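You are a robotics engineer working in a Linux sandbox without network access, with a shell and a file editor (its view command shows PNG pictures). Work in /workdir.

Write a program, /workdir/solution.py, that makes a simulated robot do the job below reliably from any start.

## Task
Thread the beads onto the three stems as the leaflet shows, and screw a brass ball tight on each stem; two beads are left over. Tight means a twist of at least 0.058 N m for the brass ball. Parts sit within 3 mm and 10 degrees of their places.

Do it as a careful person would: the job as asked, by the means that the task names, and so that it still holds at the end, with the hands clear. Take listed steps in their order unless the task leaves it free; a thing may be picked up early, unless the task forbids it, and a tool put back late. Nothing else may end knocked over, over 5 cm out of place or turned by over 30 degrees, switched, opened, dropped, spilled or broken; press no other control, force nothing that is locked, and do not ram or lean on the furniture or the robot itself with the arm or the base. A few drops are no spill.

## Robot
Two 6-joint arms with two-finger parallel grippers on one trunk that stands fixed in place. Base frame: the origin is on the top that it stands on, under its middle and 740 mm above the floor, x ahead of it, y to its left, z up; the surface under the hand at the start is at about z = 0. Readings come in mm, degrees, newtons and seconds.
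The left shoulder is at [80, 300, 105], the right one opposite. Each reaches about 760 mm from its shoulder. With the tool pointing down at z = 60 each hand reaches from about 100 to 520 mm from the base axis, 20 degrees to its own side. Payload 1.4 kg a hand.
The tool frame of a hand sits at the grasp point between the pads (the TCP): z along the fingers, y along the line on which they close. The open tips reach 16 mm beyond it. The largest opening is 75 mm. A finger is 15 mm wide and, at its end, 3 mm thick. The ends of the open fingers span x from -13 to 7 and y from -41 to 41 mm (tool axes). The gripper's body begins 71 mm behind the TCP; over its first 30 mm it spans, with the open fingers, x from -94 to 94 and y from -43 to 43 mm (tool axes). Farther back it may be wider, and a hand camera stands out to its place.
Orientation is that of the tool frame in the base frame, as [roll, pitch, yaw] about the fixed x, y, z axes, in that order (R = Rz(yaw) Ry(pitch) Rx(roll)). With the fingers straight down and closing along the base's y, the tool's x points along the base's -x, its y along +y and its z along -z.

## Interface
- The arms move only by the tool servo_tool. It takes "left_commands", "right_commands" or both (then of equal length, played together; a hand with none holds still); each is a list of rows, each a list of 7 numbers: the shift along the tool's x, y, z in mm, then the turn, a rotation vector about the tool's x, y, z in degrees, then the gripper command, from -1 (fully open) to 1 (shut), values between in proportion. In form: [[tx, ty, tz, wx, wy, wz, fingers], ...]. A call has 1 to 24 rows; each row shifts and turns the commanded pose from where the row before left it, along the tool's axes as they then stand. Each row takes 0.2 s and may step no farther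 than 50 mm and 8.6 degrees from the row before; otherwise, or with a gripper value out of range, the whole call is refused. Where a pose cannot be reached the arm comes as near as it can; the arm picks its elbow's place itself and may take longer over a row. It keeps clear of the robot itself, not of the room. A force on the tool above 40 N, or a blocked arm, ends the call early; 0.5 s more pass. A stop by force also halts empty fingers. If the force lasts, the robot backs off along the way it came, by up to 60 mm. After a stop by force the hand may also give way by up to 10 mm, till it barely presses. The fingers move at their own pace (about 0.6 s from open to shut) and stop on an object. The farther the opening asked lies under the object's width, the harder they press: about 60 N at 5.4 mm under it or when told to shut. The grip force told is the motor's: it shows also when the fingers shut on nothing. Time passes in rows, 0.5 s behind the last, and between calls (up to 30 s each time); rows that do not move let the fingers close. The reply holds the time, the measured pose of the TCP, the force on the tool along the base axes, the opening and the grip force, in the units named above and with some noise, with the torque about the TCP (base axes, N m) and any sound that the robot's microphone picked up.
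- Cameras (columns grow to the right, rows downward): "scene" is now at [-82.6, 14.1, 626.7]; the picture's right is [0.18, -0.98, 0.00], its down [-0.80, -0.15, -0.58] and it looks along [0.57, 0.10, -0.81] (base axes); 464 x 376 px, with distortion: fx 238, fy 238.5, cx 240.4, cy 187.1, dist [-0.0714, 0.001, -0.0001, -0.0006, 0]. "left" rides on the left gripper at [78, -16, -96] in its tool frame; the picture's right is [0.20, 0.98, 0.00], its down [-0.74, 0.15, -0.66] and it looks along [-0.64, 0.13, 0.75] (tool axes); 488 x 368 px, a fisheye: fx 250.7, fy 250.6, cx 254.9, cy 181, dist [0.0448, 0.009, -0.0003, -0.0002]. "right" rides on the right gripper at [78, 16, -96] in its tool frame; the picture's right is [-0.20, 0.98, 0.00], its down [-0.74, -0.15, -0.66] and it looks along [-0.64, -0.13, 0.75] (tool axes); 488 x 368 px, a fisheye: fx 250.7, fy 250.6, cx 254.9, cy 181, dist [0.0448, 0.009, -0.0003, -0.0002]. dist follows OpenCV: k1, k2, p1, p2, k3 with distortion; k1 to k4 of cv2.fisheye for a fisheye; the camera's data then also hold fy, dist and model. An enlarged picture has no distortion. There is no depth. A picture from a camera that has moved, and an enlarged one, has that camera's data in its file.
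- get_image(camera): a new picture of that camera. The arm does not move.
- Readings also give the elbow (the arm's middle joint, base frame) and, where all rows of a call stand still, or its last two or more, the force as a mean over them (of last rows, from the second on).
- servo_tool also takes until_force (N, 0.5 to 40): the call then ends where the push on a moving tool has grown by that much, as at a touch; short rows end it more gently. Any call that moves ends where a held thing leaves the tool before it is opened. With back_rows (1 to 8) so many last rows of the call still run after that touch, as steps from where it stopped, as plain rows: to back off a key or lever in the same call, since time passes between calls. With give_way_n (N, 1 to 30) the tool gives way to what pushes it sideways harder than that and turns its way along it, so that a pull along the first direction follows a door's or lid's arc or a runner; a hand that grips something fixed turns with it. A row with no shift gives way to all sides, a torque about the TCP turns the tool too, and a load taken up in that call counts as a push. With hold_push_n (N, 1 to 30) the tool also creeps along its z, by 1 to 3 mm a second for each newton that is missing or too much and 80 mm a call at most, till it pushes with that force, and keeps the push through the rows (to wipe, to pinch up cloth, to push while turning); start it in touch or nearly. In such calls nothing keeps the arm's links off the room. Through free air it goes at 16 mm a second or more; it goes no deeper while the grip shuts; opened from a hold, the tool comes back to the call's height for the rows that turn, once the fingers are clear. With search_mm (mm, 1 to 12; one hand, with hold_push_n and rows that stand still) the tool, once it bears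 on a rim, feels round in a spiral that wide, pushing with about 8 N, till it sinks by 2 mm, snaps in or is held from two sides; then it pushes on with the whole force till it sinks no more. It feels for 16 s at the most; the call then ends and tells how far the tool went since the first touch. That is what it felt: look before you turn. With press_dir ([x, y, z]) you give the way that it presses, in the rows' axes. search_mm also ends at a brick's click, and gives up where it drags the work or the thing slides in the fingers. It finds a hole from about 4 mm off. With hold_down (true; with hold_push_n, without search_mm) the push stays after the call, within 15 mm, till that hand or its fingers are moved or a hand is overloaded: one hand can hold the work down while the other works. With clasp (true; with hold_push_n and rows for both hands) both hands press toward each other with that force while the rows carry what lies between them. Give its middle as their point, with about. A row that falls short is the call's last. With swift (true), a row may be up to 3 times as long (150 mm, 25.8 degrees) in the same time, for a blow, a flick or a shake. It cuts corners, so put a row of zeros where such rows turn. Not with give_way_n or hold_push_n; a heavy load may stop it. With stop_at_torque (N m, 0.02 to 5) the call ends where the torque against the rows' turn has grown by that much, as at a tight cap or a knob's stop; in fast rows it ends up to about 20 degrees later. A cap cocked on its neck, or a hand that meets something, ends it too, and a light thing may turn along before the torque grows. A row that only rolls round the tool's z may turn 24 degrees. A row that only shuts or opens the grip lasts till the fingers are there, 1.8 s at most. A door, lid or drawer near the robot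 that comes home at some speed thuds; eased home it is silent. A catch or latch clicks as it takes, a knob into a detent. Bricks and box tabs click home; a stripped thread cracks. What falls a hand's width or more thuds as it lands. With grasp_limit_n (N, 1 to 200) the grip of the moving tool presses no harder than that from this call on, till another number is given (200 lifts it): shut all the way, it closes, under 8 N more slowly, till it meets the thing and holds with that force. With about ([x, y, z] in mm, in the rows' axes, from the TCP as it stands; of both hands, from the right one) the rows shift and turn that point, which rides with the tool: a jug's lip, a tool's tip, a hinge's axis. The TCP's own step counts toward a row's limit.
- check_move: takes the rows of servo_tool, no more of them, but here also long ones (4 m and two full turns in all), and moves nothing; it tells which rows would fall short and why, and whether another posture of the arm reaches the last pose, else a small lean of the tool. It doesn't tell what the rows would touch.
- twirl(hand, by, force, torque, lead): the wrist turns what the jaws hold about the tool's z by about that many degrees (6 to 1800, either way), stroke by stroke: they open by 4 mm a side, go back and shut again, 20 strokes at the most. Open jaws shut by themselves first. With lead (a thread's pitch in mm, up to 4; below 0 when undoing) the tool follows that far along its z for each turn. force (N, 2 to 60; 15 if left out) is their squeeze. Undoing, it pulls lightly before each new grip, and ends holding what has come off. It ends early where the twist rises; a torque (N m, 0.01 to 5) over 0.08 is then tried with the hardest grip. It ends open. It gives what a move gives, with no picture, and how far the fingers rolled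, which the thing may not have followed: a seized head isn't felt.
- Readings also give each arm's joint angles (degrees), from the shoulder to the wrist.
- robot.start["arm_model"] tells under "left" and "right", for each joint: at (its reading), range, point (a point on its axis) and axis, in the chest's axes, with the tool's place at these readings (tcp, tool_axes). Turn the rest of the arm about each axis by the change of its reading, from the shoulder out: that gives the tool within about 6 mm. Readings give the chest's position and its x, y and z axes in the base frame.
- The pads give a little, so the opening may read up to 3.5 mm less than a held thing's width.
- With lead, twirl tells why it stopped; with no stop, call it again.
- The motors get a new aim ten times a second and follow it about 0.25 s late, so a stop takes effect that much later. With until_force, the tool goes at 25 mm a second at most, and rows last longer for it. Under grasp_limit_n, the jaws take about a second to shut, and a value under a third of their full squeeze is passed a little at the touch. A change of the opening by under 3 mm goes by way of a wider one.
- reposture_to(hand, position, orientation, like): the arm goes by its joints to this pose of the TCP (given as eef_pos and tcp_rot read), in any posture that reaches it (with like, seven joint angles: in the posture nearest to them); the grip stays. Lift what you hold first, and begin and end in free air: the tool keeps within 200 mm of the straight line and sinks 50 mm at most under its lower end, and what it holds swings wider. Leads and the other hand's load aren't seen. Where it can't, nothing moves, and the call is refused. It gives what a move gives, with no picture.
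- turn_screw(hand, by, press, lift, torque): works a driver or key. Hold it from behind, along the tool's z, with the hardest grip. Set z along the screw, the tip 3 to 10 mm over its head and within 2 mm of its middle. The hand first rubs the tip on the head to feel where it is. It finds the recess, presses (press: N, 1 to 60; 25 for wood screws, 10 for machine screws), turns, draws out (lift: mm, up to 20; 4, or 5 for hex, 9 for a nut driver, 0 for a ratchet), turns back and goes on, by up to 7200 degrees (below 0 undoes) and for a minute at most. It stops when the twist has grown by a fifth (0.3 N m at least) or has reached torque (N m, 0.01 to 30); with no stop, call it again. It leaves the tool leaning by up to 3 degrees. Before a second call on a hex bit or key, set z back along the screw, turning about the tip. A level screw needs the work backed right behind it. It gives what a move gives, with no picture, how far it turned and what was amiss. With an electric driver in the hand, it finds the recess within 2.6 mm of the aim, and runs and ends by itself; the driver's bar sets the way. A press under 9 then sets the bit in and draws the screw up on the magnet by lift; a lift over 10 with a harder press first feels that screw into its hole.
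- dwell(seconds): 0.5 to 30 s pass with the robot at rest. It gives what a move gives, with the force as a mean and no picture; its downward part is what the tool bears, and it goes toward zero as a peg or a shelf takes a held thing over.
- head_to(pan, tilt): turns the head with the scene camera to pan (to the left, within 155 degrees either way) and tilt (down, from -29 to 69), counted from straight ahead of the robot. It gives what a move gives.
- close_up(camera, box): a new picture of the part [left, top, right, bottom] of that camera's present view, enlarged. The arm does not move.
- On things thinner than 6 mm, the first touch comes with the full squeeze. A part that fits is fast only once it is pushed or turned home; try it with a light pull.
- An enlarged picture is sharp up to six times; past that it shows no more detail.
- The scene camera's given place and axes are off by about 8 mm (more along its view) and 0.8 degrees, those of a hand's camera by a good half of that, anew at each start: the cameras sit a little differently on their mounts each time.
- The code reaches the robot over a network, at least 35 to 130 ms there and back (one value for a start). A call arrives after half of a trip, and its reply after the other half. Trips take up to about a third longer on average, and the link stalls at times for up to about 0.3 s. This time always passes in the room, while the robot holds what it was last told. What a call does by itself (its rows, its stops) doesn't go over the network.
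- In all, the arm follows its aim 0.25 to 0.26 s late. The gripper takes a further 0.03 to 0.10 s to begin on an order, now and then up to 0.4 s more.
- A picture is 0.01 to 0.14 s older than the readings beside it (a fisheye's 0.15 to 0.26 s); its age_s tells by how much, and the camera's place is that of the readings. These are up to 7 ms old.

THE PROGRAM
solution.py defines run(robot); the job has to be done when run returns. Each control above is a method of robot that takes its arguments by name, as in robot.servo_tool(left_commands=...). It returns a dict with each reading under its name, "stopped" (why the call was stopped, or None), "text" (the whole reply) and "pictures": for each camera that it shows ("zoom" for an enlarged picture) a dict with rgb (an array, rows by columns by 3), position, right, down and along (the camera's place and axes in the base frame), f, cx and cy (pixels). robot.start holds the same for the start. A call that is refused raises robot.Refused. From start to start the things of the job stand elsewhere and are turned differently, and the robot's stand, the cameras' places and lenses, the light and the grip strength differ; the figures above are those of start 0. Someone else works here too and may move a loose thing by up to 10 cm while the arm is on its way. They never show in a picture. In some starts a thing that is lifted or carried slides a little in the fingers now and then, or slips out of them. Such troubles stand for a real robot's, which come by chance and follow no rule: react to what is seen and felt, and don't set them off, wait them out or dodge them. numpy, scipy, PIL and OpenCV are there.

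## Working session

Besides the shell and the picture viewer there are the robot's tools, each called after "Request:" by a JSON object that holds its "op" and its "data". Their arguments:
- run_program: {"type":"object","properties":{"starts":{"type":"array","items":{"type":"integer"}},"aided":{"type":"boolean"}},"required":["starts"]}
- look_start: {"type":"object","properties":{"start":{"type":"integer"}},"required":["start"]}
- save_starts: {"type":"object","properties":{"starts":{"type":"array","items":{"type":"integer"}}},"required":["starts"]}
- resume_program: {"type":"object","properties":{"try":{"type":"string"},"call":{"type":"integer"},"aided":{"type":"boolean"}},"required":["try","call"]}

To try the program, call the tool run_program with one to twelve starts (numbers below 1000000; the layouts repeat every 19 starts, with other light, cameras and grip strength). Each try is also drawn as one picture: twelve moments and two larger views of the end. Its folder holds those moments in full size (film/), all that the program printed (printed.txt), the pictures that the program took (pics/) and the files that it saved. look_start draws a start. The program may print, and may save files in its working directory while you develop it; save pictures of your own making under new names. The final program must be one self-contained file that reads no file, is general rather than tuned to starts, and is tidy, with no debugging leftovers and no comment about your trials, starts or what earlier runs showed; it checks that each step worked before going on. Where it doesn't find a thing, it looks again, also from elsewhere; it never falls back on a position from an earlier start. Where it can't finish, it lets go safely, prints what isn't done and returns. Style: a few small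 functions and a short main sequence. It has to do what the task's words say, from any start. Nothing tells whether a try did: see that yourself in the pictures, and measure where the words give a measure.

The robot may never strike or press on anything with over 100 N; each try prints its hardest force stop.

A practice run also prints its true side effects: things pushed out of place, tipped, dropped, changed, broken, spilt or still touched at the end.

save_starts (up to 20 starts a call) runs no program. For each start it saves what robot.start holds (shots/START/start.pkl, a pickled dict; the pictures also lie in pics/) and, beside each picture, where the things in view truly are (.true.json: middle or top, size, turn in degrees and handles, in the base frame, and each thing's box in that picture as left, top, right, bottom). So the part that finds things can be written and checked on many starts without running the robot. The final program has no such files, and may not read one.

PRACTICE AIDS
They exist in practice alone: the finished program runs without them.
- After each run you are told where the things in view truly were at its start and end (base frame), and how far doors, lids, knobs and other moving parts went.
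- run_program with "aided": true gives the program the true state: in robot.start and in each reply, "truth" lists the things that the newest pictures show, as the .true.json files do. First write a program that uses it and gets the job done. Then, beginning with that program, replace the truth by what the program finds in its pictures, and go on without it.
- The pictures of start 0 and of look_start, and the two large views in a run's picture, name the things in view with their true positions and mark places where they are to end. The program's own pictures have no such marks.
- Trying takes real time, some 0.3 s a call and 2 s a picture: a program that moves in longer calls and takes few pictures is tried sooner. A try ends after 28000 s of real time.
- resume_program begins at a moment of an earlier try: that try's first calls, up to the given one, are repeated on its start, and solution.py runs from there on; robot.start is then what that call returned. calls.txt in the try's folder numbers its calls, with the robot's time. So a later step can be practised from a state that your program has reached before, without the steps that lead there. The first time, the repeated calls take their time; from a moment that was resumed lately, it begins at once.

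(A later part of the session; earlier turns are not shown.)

```bash
cd /workdir; cat src/e_things.py src/f_survey.py
```

```text
# ---------------------------------------------------------------- beads and balls

def bulge(radius, height, face, n=11):
    """Profile of a bead whose side is an ellipse's arc that ends in two flat faces of radius face."""
    reach = np.degrees(np.arccos(face / radius))
    return arc(radius, height / 2 / np.sin(np.radians(reach)), -reach, reach, n)


FACES = {"disc": 9.05, "round": 5.85, "barrel": 6.25, "double-cone": 5.55}  # radii of the flat ends
SOLIDS = {  # convex solids about the point to grip, z along the hole
    "disc": [lathe(bulge(12.5, 11, FACES["disc"]))],
    "round": [lathe(bulge(10.5, 17.6, FACES["round"], 15))],
    "barrel": [lathe(bulge(8, 25, FACES["barrel"], 7))],
    "double-cone": [lathe([(FACES["double-cone"], -9.5), (11, -2.6), (11, 2.6), (FACES["double-cone"], 9.5)])],
    "cube": [rounded(grid(*[(-6.8, 6.8)] * 3), 1.2)],
    "ball": [lathe(arc(9.2, 9.2, n=19)), lathe([(7, -16.3), (7, -9.1)])],
}
POINTS = {shape: np.vstack(solids) for shape, solids in SOLIDS.items()}
BOTTOM, TOP = ({shape: side * (side * points[:, 2]).max() for shape, points in POINTS.items()} for side in (-1, 1))
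RINGS = {shape: [] if shape == "ball" else [(lathe([(2.6, top - 1)]), darker), (lathe([(3.6, top)]), differs)]
         + ([(lathe([(FACES[shape], top)]), differs)] if shape in FACES else []) for shape, top in TOP.items()}
BALL = ("brass", "ball")
STACKS = [  # the leaflet's beads for the left, middle and right stem, from the bottom up
    [("orange", "disc"), ("teal", "round"), ("yellow", "barrel"), ("white", "round"), ("red", "double-cone")],
    [("blue", "barrel"), ("white", "cube"), ("red", "round"), ("teal", "barrel"), ("yellow", "double-cone")],
    [("teal", "disc"), ("blue", "cube"), ("yellow", "round"), ("white", "disc"), ("orange", "round")],
]
KIT = sum(STACKS, []) + [BALL] * 3 + [("teal", "double-cone"), ("red", "barrel")]


def kinds_like(colour):
    """The parts that a patch of this colour may be; brass mirrors yellow or orange."""
    return [kind for kind in KIT if kind[0] == colour or kind == BALL and colour in ("yellow", "orange")]


class Thing:
    def __init__(self, kind, pose, score=0):
        self.kind, self.shape, self.pose, self.score = kind, kind[1], pose, score

    @property
    def centre(self):
        return self.pose[:3, 3]

    def extent(self, way):
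        return (POINTS[self.shape] @ self.pose[:3, :3].T @ way).max()


def resting_turns(shape):
    """Orientations in which a thing may lie, the upright ones first."""
    if shape == "cube":
        return np.array([turn(yaw * UP) @ turn(90 * side) for side in (0 * X, X, Y) for yaw in range(0, 90, 6)])
    tilts = (83,) if shape == "ball" else range(15, 91, 15)
    return np.array([np.eye(3)] + [turn(yaw * UP) @ turn(tilt * Y) for tilt in tilts for yaw in np.arange(0, 360, 12 / np.sin(np.radians(tilt)))])


RESTING = {shape: resting_turns(shape) for shape in SOLIDS}


def colour_masks(picture, scale):
    """For each colour, the pixels that show it; scale is in pixels a mm."""
    red, green, blue = np.moveaxis(log_colours(picture, max(0.7, 0.2 * scale)), -1, 0)
    u, v = red - green, blue - green
    around = cv2.medianBlur(np.ascontiguousarray(picture["rgb"][..., 2]), min(int(55 * scale), 254) | 1)
    warm = u > 0.42 - 0.1 * np.minimum(v + 0.5, 0)
    return {"blue": v > 0.28, "teal": (u < -0.2) & (v <= 0.28), "red": warm & (v > -0.45 * u), "orange": warm & (v <= -0.45 * u),
            "yellow": ~warm & (v < -0.6), "white": (blue > np.log(around + 12.0) + 0.2) & (np.hypot(u, v + 0.05) < 0.27)}


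def patches(mask, scale):
    """Middles of the bead-sized patches in a mask."""
    mask = cv2.morphologyEx(np.uint8(mask), cv2.MORPH_CLOSE, np.ones((int(1.5 * scale) | 1,) * 2))
    cv2.drawContours(mask, cv2.findContours(mask, cv2.RETR_EXTERNAL, cv2.CHAIN_APPROX_NONE)[0], -1, 1, -1)
    depth = cv2.distanceTransform(np.pad(mask, 1), cv2.DIST_L2, 5)[1:-1, 1:-1]
    while depth.max() > 4 * scale:
        middle = np.array(np.unravel_index(depth.argmax(), depth.shape)[::-1], float)
        cv2.circle(depth, middle.astype(int), int(depth.max() + 9 * scale), 0, -1)
        yield middle


def ray(picture, pixels):
    """Directions, in the camera's frame and of unit depth, of an enlarged picture's pixels."""
    pixels = np.asarray(pixels, float)
    return np.concatenate([(pixels - [picture["cx"], picture["cy"]]) / picture["f"], np.ones_like(pixels[..., :1])], -1)


def on_plane(picture, camera, pixels, height):
    ways = ray(picture, pixels) @ camera[:3, :3].T
    return camera[:3, 3] + ways * (height - camera[2, 3]) / ways[..., 2:]


def features(shape, pose):
    """The outlines that a thing shows in this pose in the camera's frame: its silhouette and the rings of its near face."""
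    facing = -pose[:3, 2] @ unit(pose[:3, 3])
    rings = [(ring * [1, 1, np.sign(facing)], step) for ring, step in RINGS[shape] if abs(facing) > 0.2]
    return [(solid, differs) for solid in SOLIDS[shape]] + rings


def masks_for(picture, shape, pose, hidden, count):
    """What hides each outline; the ball's collar also lies behind its sphere."""
    return [hidden, hidden | cover(picture, [apply(pose, SOLIDS[shape][0])])] if shape == "ball" else [hidden] * count


def edge_maps(picture, blur):
    """For each of twelve directions, how clear an edge lies across it at each pixel, from 0 to 1."""
    slopes = np.stack(np.gradient(log_colours(picture, blur), axis=(1, 0)), -1)
    strength = np.moveaxis(norm(slopes @ np.float32(arc(1, 1, 0, 165, 12).T), axis=2), -1, 0) * blur
    shading = np.array([cv2.GaussianBlur(s, (0, 0), 3 * blur) for s in strength])
    strength = np.maximum(strength - np.maximum(np.roll(strength, 6, axis=0), shading), 0)
    return strength / (strength + 0.015)


def slide(picture, maps, hidden, shape, pose, reach):
    """Slide a thing's outlines over the edge maps; returns the best pose and its score in mm of edge."""
    scale = picture["f"] / pose[2, 3]
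    solids = features(shape, pose)
    lines = [outline(picture, points, pose, mask, scale / (1 + (step is darker))) for (points, step), mask in zip(solids, masks_for(picture, shape, pose, hidden, len(solids)))]
    pixels, normals = (np.vstack([line[k] for line in lines]) for k in (1, 2))
    direction = np.round(np.degrees(np.arctan2(normals[:, 1], normals[:, 0])) / 15).astype(int) % 12
    scores = (maps[(direction, *np.round(pixels).astype(int).T[::-1])] - 0.15).sum(0)
    best = np.array(np.unravel_index(scores.argmax(), scores.shape)[::-1]) - reach
    return shifted(pose, [*best / scale, 0]), scores.max()


def refine(picture, hidden, shape, pose):
    """Fit a thing's pose in the camera's frame to the picture's edges."""
    solids = features(shape, pose)
    view = swing(UP, pose[:3, 3])

    def place(state, masks):
        now = frame(pose[:3, 3] + view @ state[:3], turn(state[3:]) @ pose[:3, :3])
        return ([now] * len(solids), masks_for(picture, shape, now, hidden, len(solids))) if masks else [now] * len(solids)
    return place(track(picture, solids, place, np.zeros(6), np.diag([2., 2, 6, 10, 10, 10]) ** 2, (4, 3, 2), 4)[0], False)[0]


def recognise(picture, camera, hidden, centre, turns, ranges=(1,)):
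    """What the thing near centre may be, likeliest first; turns holds each kind's orientations, the expected one first."""
    centre = apply(inv(camera), centre)
    scale = picture["f"] / centre[2]
    reach = int(5 * scale)
    maps = np.pad(edge_maps(picture, max(0.7, 0.2 * scale)), [(0, 0), (reach, reach), (reach, reach)])
    maps = np.lib.stride_tricks.sliding_window_view(maps, (2 * reach + 1,) * 2, axis=(1, 2))
    things = []
    for kind, rotations in turns.items():
        tried = [slide(picture, maps, hidden, kind[1], frame(centre * r, camera[:3, :3].T @ t), reach) for t in rotations for r in ranges]
        fits = []
        for pose, _ in sorted(tried, key=lambda t: -t[1])[:2] + [max(tried[:len(ranges)], key=lambda t: t[1])]:
            pose = refine(picture, hidden, kind[1], pose)
            score = slide(picture, maps[..., reach:reach + 1, reach:reach + 1], hidden, kind[1], pose, 0)[1]
            fits.append(Thing(kind, camera @ pose, score + 4 * (abs((camera @ pose)[:3, 2] @ rotations[0, :, 2]) > 0.98)))
        things.append(max(fits, key=lambda thing: thing.score))
    return sorted(things, key=lambda thing: -thing.score)


# ---------------------------------------------------------------- the table as a whole

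BASE_HALF, BOARD_HALF, BOARD_MIDDLE = np.array([37.5, 90]), np.array([127, 287]), 34.3 * X  # in the base's frame
PEGS = np.vstack([grid((-60, -7, 46), (-245, -190, -135, 135, 190, 245), [0]), grid([99], (-135, 135), [0])])
LEAFLET_LEAN = 28
FAINT = 12  # a score below which a patch of colour is no thing
PLAN_SCALE, PLAN_HEIGHT, PLAN_CORNER, PLAN_SIZE = 2, 18, np.array([590, 540]), (2160, 1080)


def plan_view(pictures, camera):
    """Enlarged pictures from one camera pose, joined as if that camera looked straight down; also what they miss."""
    cy, cx = PLAN_SCALE * (PLAN_CORNER - camera[:2, 3])
    plan = {"position": camera[:3, 3], "right": -Y, "down": -X, "along": -UP, "cx": cx, "cy": cy,
            "f": PLAN_SCALE * (camera[2, 3] - PLAN_HEIGHT), "rgb": np.zeros((*PLAN_SIZE[::-1], 3), np.uint8)}
    ways = ray(plan, np.moveaxis(np.indices(PLAN_SIZE[::-1])[::-1], 0, -1)) @ (inv(camera) @ camera_pose(plan))[:3, :3].T
    missed = np.ones(PLAN_SIZE[::-1], np.uint8)
    for picture in pictures:
        pixels = project(picture, 1000 * ways)
        inside = ((pixels > 0) & (pixels < np.array(picture["rgb"].shape[1::-1]) - 1)).all(-1) & (missed > 0)
        plan["rgb"][inside], missed[inside] = sample(picture["rgb"], pixels)[inside], 0
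    return plan, missed


def dark_block(plan):
    """The middle of the darkest patch of the base's size in the plan."""
    light = cv2.blur(log_colours(plan).mean(-1), (PLAN_SCALE * 180, PLAN_SCALE * 85))
    return min(grid(range(200, 440, 3), range(-250, 250, 3), [0]), key=lambda at: light[tuple(np.int32(PLAN_SCALE * (PLAN_CORNER - at[:2])))])


def fit_base(picture, camera, middle, hidden):
    """The base's pose, and the camera's pose corrected so that the base stands level on the table; None if it isn't there."""
    def base(state):
        return frame(middle * [1, 1, 0] + state[:3], turn(state[3:]))

    def place(state, masks):
        poses = [inv(camera) @ base(state)] * 4
        return (poses, [hidden] * 4) if masks else poses
    solids = [(SLAB, darker)] + [(rod, differs) for rod in RODS]
    state, _, found = track(picture, solids, place, np.zeros(6), np.diag([10, 10, 7, 0.8, 0.8, 8]) ** 2, (50, 20, 8, 3, 2))
    show(picture, "scene base", found, state)  #DEV
    level = base(state * [1, 1, 0, 0, 0, 1])
    return (level, level @ inv(base(state)) @ camera) if found[0] > 0.6 else None


def leaflet_foot(plan, base):
    """The frame at the middle of the leaflet's lower edge, x pointing behind it."""
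    places = on_plane(plan, camera_pose(plan), np.moveaxis(np.indices(PLAN_SIZE[::-1])[::-1], 0, -1), 0)
    local, colours = apply(inv(base), places), log_colours(plan)
    neutral = (colours[..., 2] - colours[..., 0] > -0.25) & (local[..., 0] > 180) & (np.abs(local[..., 1]) < 330) & plan["rgb"].any(-1)
    neutral = cv2.morphologyEx(np.uint8(neutral), cv2.MORPH_OPEN, np.ones((3, 40 * PLAN_SCALE)))
    columns = np.flatnonzero(neutral.any(0))
    if len(columns) < 200 * PLAN_SCALE:
        return base @ frame(200 * X)
    edge = places[len(neutral) - 1 - neutral[::-1, columns].argmax(0), columns]
    dx, dy, x, y = cv2.fitLine(np.float32(edge[:, :2]), cv2.DIST_L1, 0, 0.01, 0.01).ravel()
    edge = edge[np.abs((edge - [x, y, 0]) @ [dy, -dx, 0]) < 4]
    return frame(edge.mean(0) * [1, 1, 0], turn(np.degrees(np.arctan(-dx / dy)) * UP))


def cropped(picture, mask, middle, half):
    left, top = np.maximum(np.int32(middle) - half, 0)
    part = np.s_[top:top + 2 * half, left:left + 2 * half]
    return {**picture, "rgb": picture["rgb"][part], "cx": picture["cx"] - left, "cy": picture["cy"] - top}, mask[part]


def prism(pose, half=(0, 0), radius=0, top=0):
    return inv(pose), np.array(half), radius, top


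OWN_BODY = [prism(frame(), radius=55, top=700)] + [prism(frame([60, y, 0]), *size) for y in (-300, 300) for size in (((0, 0), 32, 150), ((36, 100), 3, 8))]


class Table:
    """What stands where: the base and its stacks, the board, the leaflet and the loose things."""

    def __init__(self, base, leaflet):
        self.base, self.board, self.leaflet = base, base, leaflet
        self.stacks = [[], [], []]
        self.sightings = []  # for each loose thing, what it may be, likeliest first

    def surface(self, place):
        """The height of what a thing at this place stands on."""
        if (np.abs(apply(inv(self.base), place)[:2]) < BASE_HALF).all():
            return BASE_TOP
        return BOARD_TOP * (np.abs(apply(inv(self.board), place)[:2] - BOARD_MIDDLE[:2]) < BOARD_HALF + 2).all()

    def tip(self, stem):
        return apply(self.base, STEM_TIPS[stem])

    def stack_top(self, stem):
        return BASE_TOP + sum(TOP[thing.shape] - BOTTOM[thing.shape] for thing in self.stacks[stem])

    def next_place(self, stem, shape):
        """Where the next part for a stem belongs, in the base's frame."""
        return frame([*STEM_TIPS[stem, :2], self.stack_top(stem) - BOTTOM[shape]])

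    def threaded(self):
        return [apply(self.base @ thing.pose, POINTS[thing.shape]) for stack in self.stacks for thing in stack]

    def clearance(self, points, but=None):
        """How far points lie from the nearest obstacle, up to 25 mm; but is a loose thing or a stem's number to leave out."""
        prisms = [*OWN_BODY, prism(self.board @ frame(BOARD_MIDDLE), BOARD_HALF, 0.5, BOARD_TOP), prism(self.base, BASE_HALF, 3, BASE_TOP),
                  prism(self.leaflet @ frame(rotation=turn(LEAFLET_LEAN * Y)) @ frame(100 * X), (100, 225), 4, 320)]
        prisms += [prism(self.board @ frame(place), radius=4, top=BOARD_TOP + 9) for place in PEGS]
        prisms += [prism(self.base @ frame(STEM_TIPS[stem] * [1, 1, 0]), radius=15, top=max(STEM_TIPS[stem, 2], self.stack_top(stem)) + 2)
                   for stem in range(3) if stem != but]
        prisms += [prism(frame(s[0].centre), radius=15, top=s[0].extent(UP) + 2) for s in self.sightings if but not in s]
        room = np.minimum(points[..., 2], 25)
        for inverse, half, radius, top in prisms:
            low = points @ inverse[2, :3] + inverse[2, 3] < top + 25
            local = apply(inverse, points[low])
            beside = np.abs(local[:, :2]) - half
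            beside = norm(np.maximum(beside, 0), axis=1) + np.minimum(beside.max(1), 0) - radius
            room[low] = np.minimum(room[low], np.maximum(beside, local[:, 2] - top))
        return room

    def note_things(self, plan, hidden):
        """Replace what is known of the loose things by what a plan shows, wherever it shows the table."""
        camera = camera_pose(plan)
        leaflet = apply(self.leaflet, grid((0, 300), (-240, 240), [0]))
        plate = apply(self.base, grid([-38], (-30, 30), (16, 32)))
        hidden = hidden | cover(plan, [apply(inv(camera), points) for points in (leaflet, plate, *self.threaded())])
        unclear = cv2.dilate(hidden, np.ones((12 * PLAN_SCALE,) * 2))
        self.sightings = [s for s in self.sightings if sample(unclear, project(plan, apply(inv(camera), [[s[0].centre]]))).any()]
        for colour, mask in colour_masks(plan, PLAN_SCALE).items():
            for middle in patches(mask & (hidden == 0), PLAN_SCALE):
                centre = on_plane(plan, camera, middle, self.surface(on_plane(plan, camera, middle, PLAN_HEIGHT)) + 10)
                picture, mask = cropped(plan, hidden, middle, 35 * PLAN_SCALE)
                things = recognise(picture, camera, mask, centre, {kind: RESTING[kind[1]] for kind in kinds_like(colour)})
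                for thing in things:
                    self.settle(thing, camera[:3, 3])
                self.add(things)

    def settle(self, thing, eye):
        """Move a thing along its line of sight until it rests on something."""
        for height in (BASE_TOP, BOARD_TOP, 0):
            way = thing.centre - eye
            thing.pose = frame(eye + way * (height + thing.extent(-UP) - eye[2]) / way[2], thing.pose[:3, :3])
            if self.surface(thing.centre) >= height:
                return

    def loose(self, kind):
        """The loose things of a kind, by the likeliest match of all sightings to the parts that are left."""
        left = KIT.copy()
        for thing in sum(self.stacks, []):
            left.remove(thing.kind)
        options = [[next((t for t in s if t.kind == k), None) for s in self.sightings] for k in left]
        scores = np.array([[thing.score if thing else 0 for thing in row] for row in options])
        return [options[i][j] for i, j in zip(*linear_sum_assignment(-scores)) if left[i] == kind and scores[i, j] > FAINT]

    def forget(self, thing):
        self.sightings = [s for s in self.sightings if thing not in s]

    def add(self, things):
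        """Note a sighting; of two at one place the clearer one stays."""
        rivals = [s for s in self.sightings if norm((s[0].centre - things[0].centre)[:2]) < 13]
        if things[0].score > max([FAINT] + [s[0].score for s in rivals]):
            self.sightings = [s for s in self.sightings if s not in rivals] + [things]
```

```bash
cd /workdir; cat src/g_plan.py dev/common.py devlog.py 2>/dev/null; cat dev/devlog.py 2>/dev/null
```

```text
# ---------------------------------------------------------------- planning

PAD_MIDDLE, TIP_CORNERS = np.array([0, 0, 9.0]), np.array([[7, 0, 16], [-4.2, 0, 16]])  # in the tool's frame
LEANS, YAWS = np.arange(-40, 41, 5), np.arange(-180, 180, 15)
HOVER = 10  # mm between a stem's tip and the part that waits above it


def hand_points(width):
    """Points on the hand in the tool's frame, and the room that each should keep."""
    fingers = [(x, side * (width / 2 + y), z) for z in (16, 11, 5, -2, -10, -20, -32, -45, -58) for side in (-1, 1)
               for x in np.linspace(7, z - 20.2, int((27 - z) / 14) + 2) for y in (0, np.interp(z, (-70, -10, 16), (30, 8.5, 3.5)))]
    points = np.vstack([fingers, grid(np.linspace(-94, 94, 11), np.linspace(-43, 43, 5), (-71, -101)), grid((-20, 20), (-64, 64), (-71, -85)),
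                        lathe([(32, z) for z in range(-110, -240, -25)], 8) - 44 * X])
    return points, np.interp(points[:, 2], (-30, 16), (6, 1.2))


def room_for(table, tools, width, but=None):
    """By how many mm the hand clears the obstacles at these tool poses, beyond the room that it should keep."""
    points, room = hand_points(width)
    return (table.clearance(apply(tools, points), but) - room).min(-1)


def opening(thing):
    return 2 * POINTS[thing.shape][:, 0].max() + 14


def approach(tools):
    """Tool poses from which the hand looks at a thing and comes down on it."""
    return frame(tools[..., :3, 3] - 15 * tools[..., :3, 2] + 35 * UP, tools[..., :3, :3])


def grasps(table, thing):
    """Tool poses that take a thing across its hole and keep clear of everything else, and a cost for each."""
    axes = thing.pose[:3, :3]
    lead = axes[:, 0] if abs(axes[2, 2]) > 0.99 else axes[:, 2]
    yaws, leans = grid(YAWS + np.degrees(np.arctan2(lead[1], lead[0])), LEANS).T
    turns = leaning(yaws, leans)
    along = np.abs(turns[:, :, 1] @ axes)
    keep = along[:, 2] < (0.55 if thing.shape in ("round", "ball") else 0.15)
    keep &= (along.max(1) > 0.99) | (thing.shape != "cube")
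    turns, costs = turns[keep], 6 * along[keep, 2]
    corners = TIP_CORNERS[(turns[:, 2] @ TIP_CORNERS.T).argmin(1)]
    depths = ((PAD_MIDDLE - corners) * turns[:, 2]).sum(1)
    shallow = np.clip(np.maximum(1 - (thing.extent(-UP) - 1.3) / depths, 0) + [[0], [0.2], [0.4]], 0, 0.65)
    points = PAD_MIDDLE + shallow[..., None] * (corners - PAD_MIDDLE)
    tools = frame(thing.centre - (turns @ points[..., None])[..., 0], turns)
    room = np.minimum(*(room_for(table, tools, opening(thing) - less, thing) for less in (0, 12)))
    room = np.minimum(room, room_for(table, approach(tools), opening(thing), thing))
    costs = np.where(room > 0, costs + 10 * shallow ** 2 + 1 / (1 + np.abs(room)), np.inf)
    best, each = costs.argmin(0), np.arange(len(turns))
    clear = np.isfinite(costs[best, each])
    return tools[best, each][clear], costs[best, each][clear]


def reach_cost(arm, *poses):
    """A cost that grows as any of these tool poses brings a joint near its limit."""
    q, margin = arm.joints_for(poses[0])
    for pose in poses[1:]:
        margin = np.minimum(margin, arm.joints_for(pose, q)[1])
    return np.where(margin > 3, 12 / np.maximum(margin, 3), np.inf)


def upright(shape, grip):
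    """The tool's pose about a thing that it holds (grip: the thing in the tool's frame), the thing standing on end."""
    if shape != "ball" and grip[2, 2] > 0:
        grip = grip @ frame(rotation=turn(180 * X))
    tool = inv(grip)
    heading = np.degrees(np.arctan2(-tool[0, 1], tool[1, 1]))
    return frame(rotation=turn(((heading + 45) % 90 - 45 - heading if shape == "cube" else -heading) * UP)) @ tool


def placings(arm, table, shape, grip, place, stem=None):
    """Tool poses that stand a held thing upright with its foot at place, and a cost for each."""
    tool = upright(shape, grip)
    tools = frame(place - BOTTOM[shape] * UP, table.base[:3, :3] @ turn(YAWS[:, None] * UP)) @ tool
    lowest = tools if stem is None else shifted(tools, -16 * UP)
    room = room_for(table, lowest, 2 * POINTS[shape][:, 0].max() + 12, stem)
    lean = np.degrees(np.arctan2(-tool[2, 0], -tool[2, 2]))
    costs = reach_cost(arm, lowest, shifted(tools, 35 * UP)) + np.where(room > (0 if stem is None else 3), 3 / (1 + np.abs(room)), np.inf)
    return tools, costs + abs(lean - 24) / 12 + 8 * (shape == "cube" and stem is not None) * (YAWS % 90 != 0)


def choices(arms, table, thing, place, stem=None):
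    """The ways to take a thing and stand it at place, best first, as (cost, arm, tool pose for the grasp)."""
    tools, costs = grasps(table, thing)
    ways, known = [], {}
    for arm in arms if len(tools) else ():
        for tool, cost in zip(tools, costs + reach_cost(arm, tools, approach(tools))):
            grip = inv(tool) @ thing.pose
            key = arm, *np.round(grip[:3, 2] * 15)
            if cost < np.inf and key not in known:
                known[key] = placings(arm, table, thing.shape, grip, place, stem)[1].min()
            if cost + known.get(key, 0) < np.inf:
                ways.append((cost + known[key], arm, tool))
    return sorted(ways, key=lambda way: way[0])
TRUTH={}
def truth(robot,cam):
    out={}
    for t in robot.get_image(camera=cam)['truth']:
        k=t['name']
        while k in out: k+='+'
        out[k]=t
    TRUTH.update(out);return out
def line(A,goal,step=8):
    T=A.tool();n=int(norm((goal-T)[:3,3])/step)+1
    D=rotvec(goal[:3,:3]@T[:3,:3].T)
    P=np.array([frame(T[:3,3]+(goal-T)[:3,3]*s,turn(D*s)@T[:3,:3]) for s in np.linspace(0,1,n+1)[1:]])
    q,m=A.joints_for(P,A.q)
    if m.min()<0: print('LIMIT',m)
    return q
def go(A,pos,R,**k):
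    q,m=A.joints_for(frame(pos,R))
    if m<0: print('LIMIT',pos,m)
    return A.follow([q],**k)
def nudge(A,goal,tol=0.6,n=4):
    for i in range(n):
        e=(goal-A.tool()[:3,3])[:2]
        print('   nudge',e)
        if norm(e)<tol: return
        J=A.slopes(A.q)[:2,3:5];q=A.q.copy();q[3:5]+=np.linalg.solve(J,e);A.follow([q])
def start_arm(robot,side,B=np.array([315.,-45,0])):
    A=Arm(robot,side);s=1 if side=='left' else -1
    robot.head_to(pan=0,tilt=-20);robot.get_image(camera='scene');robot.head_to(pan=0,tilt=58)
    o='right' if side=='left' else 'left';O=Arm(robot,o);go(O,[195,-s*534,220],leaning(-s*60,50));robot.get_image(camera=o)
    go(A,[300,s*300,220],leaning(0,40))
    for w in (70,50):
        A.set_width(w);calibrate_mount(A)
    A.set_width(70)
    go(A,[230,s*120,225],leaning(-s*45,30))
    T=truth(robot,side)
    base=frame(B)
    for i,(az,d,z,lean) in enumerate(((50,120,200,25),(75,170,130,35),(20,100,210,20),(45,20,200,25))):
        go(A,B+[-d*np.cos(np.radians(az)),s*d*np.sin(np.radians(az)),z],leaning(-s*az,lean),rest=2)
        calibrate_on_base(A,base,(70,25,8,3,2) if i==0 else (20,8,3,2))
    print(A.errors)
    return A,B
def extra(r): return [l for l in r['text'].splitlines() if not l.startswith(('left_','right_','chest','head','time')) and 'joints allow' not in l]
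def pick(robot,A,name,yaw,lean,point,limit,width,c=None):
    c=np.array(TRUTH[name]['centre']) if c is None else c;R=leaning(yaw,lean);G=frame(c-R@point,R)
    go(A,[*(G[:2,3]-R[:2,2]*30),200],leaning(yaw,max(lean,25)))
    A.set_width(width)
    go(A,G[:3,3]-R[:,2]*20+30*UP,R,rest=2)
    hand_picture(A,[c],22)
    A.follow(line(A,G),pace=10);print('at grasp',A.tool()[:3,3]-G[:3,3],A.force,extra(A.reply))
    print(A.set_width(0,grasp_limit_n=limit),A.width,A.reply[A.side+'_grip_force'],A.force,A.reply['time'])
    print(A.follow(line(A,shifted(A.tool(),30*UP)),pace=10),A.width,A.force)
    hand_picture(A,[apply(A.tool(),point)],22)
    go(A,[*(G[:2,3]-R[:2,2]*30),200],leaning(yaw,max(lean,25)))
def nearest(robot,A,kind,at):
    T=[t for k,t in truth(robot,A.side).items() if kind in k]
    return min(T,key=lambda t:norm(np.array(t['centre'])-at)) if T else None

def scene_zoom(robot,points,margin):
    p=robot.close_up(camera='scene',box=[200,150,260,200])['pictures']['zoom'] if 'scene' not in TRUTH else TRUTH['scene']
    TRUTH['scene']=p
    return close_up(robot,'scene',robot.start['pictures']['scene'],apply(inv(camera_pose(p)),rounded(points,margin)))
# ---- practice-only recording wrapper ----
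import builtins as _b, pickle as _pk, time as _t, traceback as _tb
_out=None
def print(*a,**k):
    global _out
    if _out is None: _out=open('log.txt','w')
    _b.print(*a,**k,file=_out);_out.flush()
class _Rec:
    def __init__(s,r):
        s._r=r;s.start=r.start;s.Refused=r.Refused;s.n=0;s.f=open('calls.pkl','wb');s._put('start',{},r.start)
    def _put(s,name,k,r):
        d={a:b for a,b in r.items() if a!='pictures'}
        d['pictures']={c:{a:b for a,b in p.items() if a!='rgb'} for c,p in r.get('pictures',{}).items()}
        _pk.dump((s.n,name,k,d),s.f);s.f.flush()
    def __getattr__(s,name):
        f=getattr(s._r,name)
        def g(**k):
            r=f(**k);s.n+=1;s._put(name,k,r);return r
        return g
_run=run
def run(robot):
    global REC
    t=_t.time();REC=_Rec(robot)
    try: _run(REC)
    except Exception: print(_tb.format_exc());_b.print(_tb.format_exc()[-600:])
    _b.print('real s',round(_t.time()-t),_t.strftime('%H:%M:%S'))
```

```bash
cd /workdir; cat dev/e3.py; echo ------; cat dev/e4.py; echo ------; cat dev/e5.py; echo -----; cat dev/e6.py; echo ------; cat t_plan.py; echo -----; cat t_sur.py; echo ----; cat lay.py load.py data.py mont.py; ls runs shots
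```

```text
def run(robot):
    TRUTH.update({t['name']:t for t in robot.start['truth']})
    A,B=start_arm(robot,'right')
    p=np.array([0,0,6.])
    pick(robot,A,'brass ball',60,0,p,20,40,np.array([188,-47,17.]))
    R=leaning(38,0);tip=B+STEM_TIPS[2]
    go(A,tip+55*UP-R@p,leaning(38,8))
    go(A,tip+(17+10)*UP-R@p,R,pace=15,rest=2)
    calibrate_on_base(A,frame(B),hiding=[apply(A.tool(),rounded([p],14))])
    t=nearest(robot,A,'ball',tip);c=apply(inv(A.tool()),t['centre']);print('in hand',c,t)
    nudge(A,tip-A.tool()[:3,:3]@c)
    def rep(tag):
        hand_picture(A,[tip+5*UP],22)
        print(tag,A.reply['time'],A.tool()[:3,3]-tip,'F',A.force,'T',A.reply['right_ft_torque'],A.width,A.reply['right_grip_force'],extra(A.reply),A.reply['stopped'],nearest(robot,A,'ball',tip))
    rep('hover')
    for k in range(3):
        q=A.q.copy();q[1]+=-5/A.slopes(q)[2,1];A.follow([q],pace=3);rep('down')
    for k in range(5):
        r=robot.twirl(hand='right',by=360,force=15,torque=0.07,lead=0.7);A.read(r);A.aim=A.q;rep('twirl')
    A.set_width(50);A.follow(line(A,shifted(A.tool(),40*UP)));rep('off')
    go(A,tip+90*UP,leaning(38,25))
    # push the slab
    A.set_width(0);R=leaning(60,25);P=B+[-10,-105,42]
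    go(A,P+170*UP,R);A.follow(line(A,frame(P,R),25),pace=25)
    for k in range(5):
        print(A.follow(line(A,frame(P+(k+1)*5*Y,R)),pace=5),A.tool()[:3,3]-B,A.force,truth(robot,'right').get('three-stem base'))
    A.follow(line(A,frame(P+20*UP,R),25));go(A,P+170*UP,R)
    calibrate_on_base(A,frame(B),(70,25,8,3,2))
    go(A,[300,-300,200],leaning(0,25));A.set_width(45)
    rng=np.random.default_rng(0);D=[]
    while len(D)<400:
        az=rng.uniform(-40,110);r=rng.uniform(60,330)
        G=frame([60+r*np.cos(np.radians(az)),-300+r*np.sin(np.radians(az)),rng.choice([15,25,70])],leaning(az+rng.uniform(-120,120),rng.uniform(-40,42)))
        q,m=A.joints_for(G)
        if m<3 or G[0,3]<90: continue
        P=A.forward(np.linspace(A.aim,q,4));S=inv(P[:-1])@P[1:]
        r=robot.check_move(right_commands=np.c_[S[:,:3,3],rotvec(S[:,:3,:3]),np.full(3,A.grip)].tolist())
        D.append((q,r['text']))
        if len(D)<6: print(r)
    import pickle;pickle.dump(D,open('checks.pkl','wb'))
------
def run(robot):
    TRUTH.update({t['name']:t for t in robot.start['truth']})
    A,B=start_arm(robot,'right')
    p=np.array([0,0,8.]);L=25;Y0,Y1=90,-10
    pick(robot,A,'brass ball',60,L,p,15,40,np.array([188,-47,17.]))
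    tip=B+STEM_TIPS[2];R=leaning(Y0,L)
    go(A,tip+75*UP-R@p,R)
    go(A,tip+(17+8)*UP-R@p,R,pace=15,rest=2)
    scene_zoom(robot,[B+[0,-100,0],B+[0,100,150]],40)
    calibrate_on_base(A,frame(B),hiding=[apply(A.tool(),rounded([p],14))])
    t=nearest(robot,A,'ball',tip);c=apply(inv(A.tool()),np.array(t['centre'])+4*UP);print('in hand',c,t)
    nudge(A,tip-A.tool()[:3,:3]@c)
    def rep(tag,pic=True):
        if pic: hand_picture(A,[tip+8*UP],22)
        t=nearest(robot,A,'ball',tip);b=TRUTH.get('three-stem base',{})
        print(tag,A.reply['time'],apply(A.tool(),c)-tip,'F',A.force,'T',A.reply['right_ft_torque'],'lag',A.aim-A.q,A.width,A.reply['right_grip_force'],extra(A.reply),A.reply['stopped'],t and (t['centre'],t['yaw'],t['tilt']),b.get('centre'),b.get('yaw'))
    rep('hover')
    def at(yaw,z): R=leaning(yaw,L);return frame(tip+z*UP-R@c,R)
    for z in (19,15,12):
        A.follow(line(A,at(Y0,z)),pace=4);rep('down')
    z=apply(A.tool(),c)[2]-tip[2]-1.5
    for k in range(14):
        qs=A.joints_for(np.array([at(y,z) for y in np.linspace(Y0,Y1,16)[1:]]),A.q)[0]
        A.follow(qs);rep('turned')
        z=apply(A.tool(),c)[2]-tip[2]
        A.set_width(28)
        if k==0: rep('open')
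        qs=A.joints_for(np.array([at(y,z) for y in np.linspace(Y1,Y0,16)[1:]]),A.q)[0]
        A.follow(qs);rep('back',k<2)
        A.set_width(0,grasp_limit_n=15)
        if A.width<10: break
        z-=0.3
    A.set_width(40);A.follow(line(A,shifted(A.tool(),40*UP)));rep('off')
    scene_zoom(robot,[B+[0,-100,0],B+[0,100,150]],40)
------
def run(robot):
    TRUTH.update({t['name']:t for t in robot.start['truth']})
    arms=[Arm(robot,s) for s in('left','right')]
    robot.head_to(pan=0,tilt=58)
    for A,s in zip(arms,(1,-1)):
        go(A,[330,s*320,200],leaning(0,25));go(A,[195,s*534,220],leaning(s*60,40))
        A.set_width(70);calibrate_mount(A);robot.get_image(camera=A.side)
    r=robot.get_image(camera='scene');p=r['pictures']['scene'];C=inv(camera_pose(p))
    for x in (190,400):
        for y in (330,0,-330):
            close_up(robot,'scene',p,apply(C,grid((x-125,x+125),(y-185,y+185),[10])))
    for A,s in zip(arms,(1,-1)):
        A.set_width(45);go(A,[300,s*320,220],leaning(0,25))
        things=[t for t in r['truth'] if s*t['centre'][1]>0 and 'base' not in t['name']]
        for t in sorted(things,key=lambda t:-abs(t['centre'][1])):
            c=np.array(t['centre']);d=c-A.points[0];az=np.degrees(np.arctan2(d[1],d[0]))
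            R=leaning(az,25 if norm(d[:2])>230 else 5)
            q,m=A.joints_for(frame(c-R@[0,0,40]+130*UP,R))
            if m<2:
                R=leaning(az,38);q,m=A.joints_for(frame(c-R@[0,0,40]+130*UP,R))
            if m<2 or norm(d[:2])<170: continue
            A.follow([q])
            low=abs(c[1]+45)>270 
            if low: go(A,c-R@[0,0,40]+30*UP,R)
            print(t);hand_picture(A,[c],35)
            if low: A.follow([q])
        go(A,[300,s*320,220],leaning(0,25))
-----
import pickle,re
def rows_to(A,qs):
    P=A.forward(np.array([A.aim,*qs]));S=inv(P[:-1])@P[1:]
    return np.c_[S[:,:3,3],rotvec(S[:,:3,:3]),np.full(len(S),A.grip)].tolist()
def run(robot):
    global LEANS,YAWS
    LEANS,YAWS=np.arange(-50,46,5),np.arange(-180,180,10);OWN_BODY[:]=OWN_BODY[:1]
    arms=[Arm(robot,s) for s in('left','right')];out=[];L,R=arms
    for A,s in zip(arms,(1,-1)):
        go(A,[330,s*320,200],leaning(0,25));go(A,[195,s*534,220],leaning(s*60,20))
    def test(A,tag):
      for c,B in (((140,276),(265,5)),((119,230),(265,-45)),((158,267),(315,55)),((140,234),(265,-45))):
        tb=Table(frame([*B,0]),frame([570,5,0]));th=Thing(('red','round'),frame([*c,8.8]));tb.sightings=[[th]]
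        T,cost=grasps(tb,th);Q,m=A.joints_for(T);P=apply(T,hand_points(35)[0]);d=np.where(P[...,2]<170,norm(P[...,:2]-[60,300],axis=-1),999).min(1)
        idx=[i for i in np.argsort(-d) if m[i]>3][:40];res=[]
        for i in idx:
            t=robot.check_move(**{A.side+'_commands':rows_to(A,np.linspace(A.q,Q[i],9)[1:])})['text']
            ok='every row' in t or '8' not in t.split('(')[0];out.append((tag,A.side,c,Q[i],ok,t))
            res.append(f"({np.degrees(np.arctan2(-T[i][0,1],T[i][1,1])):.0f},{np.degrees(np.arctan2(-T[i][2,0],-T[i][2,2])):.0f},d{d[i]:.0f})"+('OK' if ok else '-'))
        print(tag,A.side,c,len(idx),sum('OK' in r for r in res),' '.join(res[:6]),'|',' '.join([r for r in res if 'OK' in r][-3:]))
    go(L,[300,250,200],leaning(-10,10));L.set_width(35);test(L,'own')
    go(L,[195,534,220],leaning(60,20));go(R,[260,0,230],leaning(70,25));R.set_width(35);test(R,'parked')
    go(L,[130,640,250],leaning(80,25));print(L.q);test(R,'out')
    pickle.dump(out,open('checks.pkl','wb'))
------
exec(open('data.py').read())
class R: start=pickle.load(open('shots/0/start.pkl','rb'))
arms=[Arm(R,s) for s in ('left','right')]
LAY=pickle.load(open('layouts.pkl','rb'))
def world(k):
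    p=pickle.load(open(f'shots/{k}/start.pkl','rb'))['pictures']['scene'];pl,_=plan_view([p],camera_pose(p));m=dark_block(pl)
    B=np.array([min((315,265),key=lambda x:abs(x-m[0]-7)),min((55,5,-45,-95,-145),key=lambda y:abs(y-m[1])),0.])
    tb=Table(frame(B),frame(B+[198,0,0]));rng=np.random.default_rng(k)
    for t in LAY[k]:
        if 'base' in t['name'] or 'board' in t['name']: continue
        kind=tuple(t['name'].split()[:2]);yaw=t['yaw'] if t['tilt']%180==0 or kind[1]=='cube' else rng.uniform(0,360)
        if kind[1]=='disc' and t['tilt']%180: 
            d=np.subtract(t['centre'],B+[34,0,0]);yaw=(0 if d[0]>0 else 180) if abs(d[0])>127 else 90*np.sign(d[1])
        th=Thing(kind,frame(np.array(t['centre'])+3.5*UP*(kind==BALL),turn(yaw*UP)@turn(min(t['tilt'],180-t['tilt'])*Y)),99)
        if t['tilt']%180==0: tb.settle(th,th.centre+1e4*UP)
        tb.sightings.append([th])
    return tb
def desc(T): return (round(np.degrees(np.arctan2(-T[0,1],T[1,1]))),round(np.degrees(np.arctan2(-T[2,0],-T[2,2]))))
def one(k):
    tb=world(k);out=[];t0=time.time()
    for stem,kind in [(s,x) for s in range(3) for x in STACKS[s]]+[(s,BALL) for s in (2,0,1)]:
        L=tb.loose(kind)
        if L:
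            th=L[0];W=choices(arms,tb,th,tb.tip(stem),stem)
            if not W or W[0][0]>4.5:
                s=f"  {k} {kind} {th.centre} tilt {angle(th.pose[:3,2],UP):.0f} stem {tb.tip(stem)} grasps {len(grasps(tb,th)[0])}"
                if W:
                    c,a,T=W[0];P,pc=placings(a,tb,th.shape,inv(T)@th.pose,tb.tip(stem),stem);s+=f" cost {c:.1f} {a.side} {desc(T)} {apply(inv(T),th.centre)} -> {desc(P[pc.argmin()])}"
                out.append(s if W else s+' NONE')
            tb.forget(th)
        tb.stacks[stem].append(Thing(kind,tb.next_place(stem,kind[1])))
    print(k,round(time.time()-t0),'\n'.join(out),flush=True)
if __name__=='__main__':
    from multiprocessing import Pool
    cv2.setNumThreads(1);Pool(2).map(one,range(19))
-----
exec(open('data.py').read())
LAY=pickle.load(open('layouts.pkl','rb'))
def one(run):
    T=tiles(run)[:6];C=camera_pose(T[0]);t0=time.time()
    plan,missed=plan_view(T,C);m=dark_block(plan)
    p=min(T,key=lambda p:norm(project(p,apply(inv(C),m))-[232,190]))
    base,C2=fit_base(p,C,m,np.zeros((380,464),np.uint8))
    plan,missed=plan_view(T,C2);im=plan['rgb'][...,::-1].copy();P=camera_pose(plan)
    tb=Table(base,leaflet_foot(plan,base));tb.note_things(plan,missed)
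    px=lambda x:np.int32(project(plan,apply(inv(P),x)))
    cv2.polylines(im,[px(apply(tb.leaflet,[[0,-216,0],[0,216,0]]))],True,(0,0,255),3)
    L=LAY[int(run.split('start')[1])%19];B=np.array([min((315,265),key=lambda x:abs(x-base[0,3])),min((55,5,-45,-95,-145),key=lambda y:abs(y-base[1,3])),0]);out=[];E=[]
    for s in tb.sightings:
        c=apply(inv(base),s[0].centre)+B;t=min(L,key=lambda t:norm(c-t['centre']));e=c-t['centre']
        cv2.putText(im,s[0].shape[:4]+str(round(s[0].score)),px(s[0].centre)+[-40,-25],0,1.2,(255,0,255),3)
        if norm(e)<15: E.append(e)
        if ' '.join(s[0].kind) not in t['name'] or norm(e[:2])>3 or s[0].score-s[1].score<5: out.append(f"  {t['name']} {t['tilt']} {e} {[(x.kind[1],round(x.score),round(angle(x.pose[:3,2],UP))) for x in s]} {s[0].kind[0]} {c}")
    print(run,len(tb.sightings),len(L),apply(inv(base),tb.leaflet[:3,3]),np.median(np.abs(E),0),round(time.time()-t0),'\n'+'\n'.join(out),flush=True)
    return im
from multiprocessing import Pool
cv2.setNumThreads(1);show=lambda *a:0
mont(Pool(2).map(one,sorted(glob.glob('runs/015*')+glob.glob('runs/007*'))),'v/a.png',3,0.3)
----
import json,glob,pickle,re,os,numpy as np
from load import calls
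L={k:[] for k in range(19)}
def add(k,t):
    if t['name'].startswith('brass'):
        if all(np.linalg.norm(np.subtract(o['centre'],t['centre']))>8 for o in L[k] if o['name']==t['name']): L[k].append(t)
    elif all(o['name']!=t['name'] for o in L[k]): L[k].append(t)
for f in sorted(glob.glob('shots/*/pics/*.true.json')):
    for t in json.load(open(f))['things']: add(int(f.split('/')[1])%19,t)
for run in sorted(glob.glob('runs/0*')):
    k=int(run.split('start')[1])%19
    if os.path.exists(run+'/calls.pkl') and int(run[5:8]) not in (10,11,12,13,14):
        for n,name,a,r in calls(run):
            for t in r.get('truth',[]): add(k,t)
print({k:len(v) for k,v in L.items()});pickle.dump(L,open('layouts.pkl','wb'))
import pickle,glob,cv2,numpy as np,os
def calls(run):
    out=[]
    with open(run+'/calls.pkl','rb') as f:
        while True:
            try: out.append(pickle.load(f))
            except Exception: break
    return out
def pics(run):
    """list of pictures (with rgb, reply, args) in call order"""
    files={}
    C=calls(run);out=[]
    allf=sorted(glob.glob(run+'/pics/*.png'),key=lambda f:int(os.path.basename(f).split('_')[0]))
    later=[f for f in allf if not os.path.basename(f).startswith('000_')]
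    k=0;last={}
    for n,name,a,r in C:
        last={**last,**r};r=last
        for c,p in r['pictures'].items():
            p=dict(p)
            if name=='start': f=f'{run}/pics/000_{c}.png'
            else: f=later[k];k+=1
            p.update(file=f,n=n,cam=a.get('camera',c),reply=r,args=a,kind=c);out.append(p)
    return out
def rgb(p):
    if 'rgb' not in p: p['rgb']=cv2.imread(p['file'])[...,::-1].copy()
    return p
from load import *
from mont import mont
import build,time,sys
exec(build.source());np.set_printoptions(precision=2,suppress=True,linewidth=200)
def looks():
    out=[]
    for run in sorted(glob.glob('runs/015*')):
        T=[eval(l) for l in open(run+'/log.txt') if l.startswith('{')]
        P=[p for p in pics(run) if p['kind']=='zoom' and p['cam']!='scene'][2:]
        out+=[(rgb(p),t) for p,t in zip(P,T)]
    return out
def tiles(run): return [rgb(p) for p in pics(run) if p['kind']=='zoom' and p['cam']=='scene']
import sys,cv2,numpy as np
def mont(files,out,cols=3,scale=1.0):
    ims=[cv2.imread(f) if isinstance(f,str) else f for f in files]
    if scale!=1: ims=[cv2.resize(i,None,fx=scale,fy=scale,interpolation=cv2.INTER_CUBIC if scale>1 else cv2.INTER_AREA) for i in ims]
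    h=max(i.shape[0] for i in ims);w=max(i.shape[1] for i in ims)
    rows=(len(ims)+cols-1)//cols
    M=np.zeros((rows*h,cols*w,3),np.uint8)
    for k,i in enumerate(ims):
        M[k//cols*h:k//cols*h+i.shape[0],k%cols*w:k%cols*w+i.shape[1]]=i
        if isinstance(files[k],str): cv2.putText(M,files[k].split('/')[-1][:-4],(k%cols*w+3,k//cols*h+14),0,0.45,(255,0,255),1)
    cv2.imwrite(out,M)
if __name__=='__main__':
    mont(sys.argv[4:],sys.argv[1],int(sys.argv[2]),float(sys.argv[3]))
runs:
002_start1
003_start0
004_start1
004_start11
004_start13
004_start14
004_start15
004_start18
004_start2
004_start3
004_start4
004_start5
004_start7
004_start9
005_start0
006_start0
007_start20
007_start30
007_start33
008_start19
009_start19
009_start21
009_start24
009_start25
010_start0
011_start0
012_start0
013_start0
014_start0
015_start39
015_start41
015_start43
015_start49
015_start50
015_start52
016_start18
017_start18

shots:
0
1
10
11
12
13
14
15
16
17
18
2
3
4
5
6
7
8
9
```

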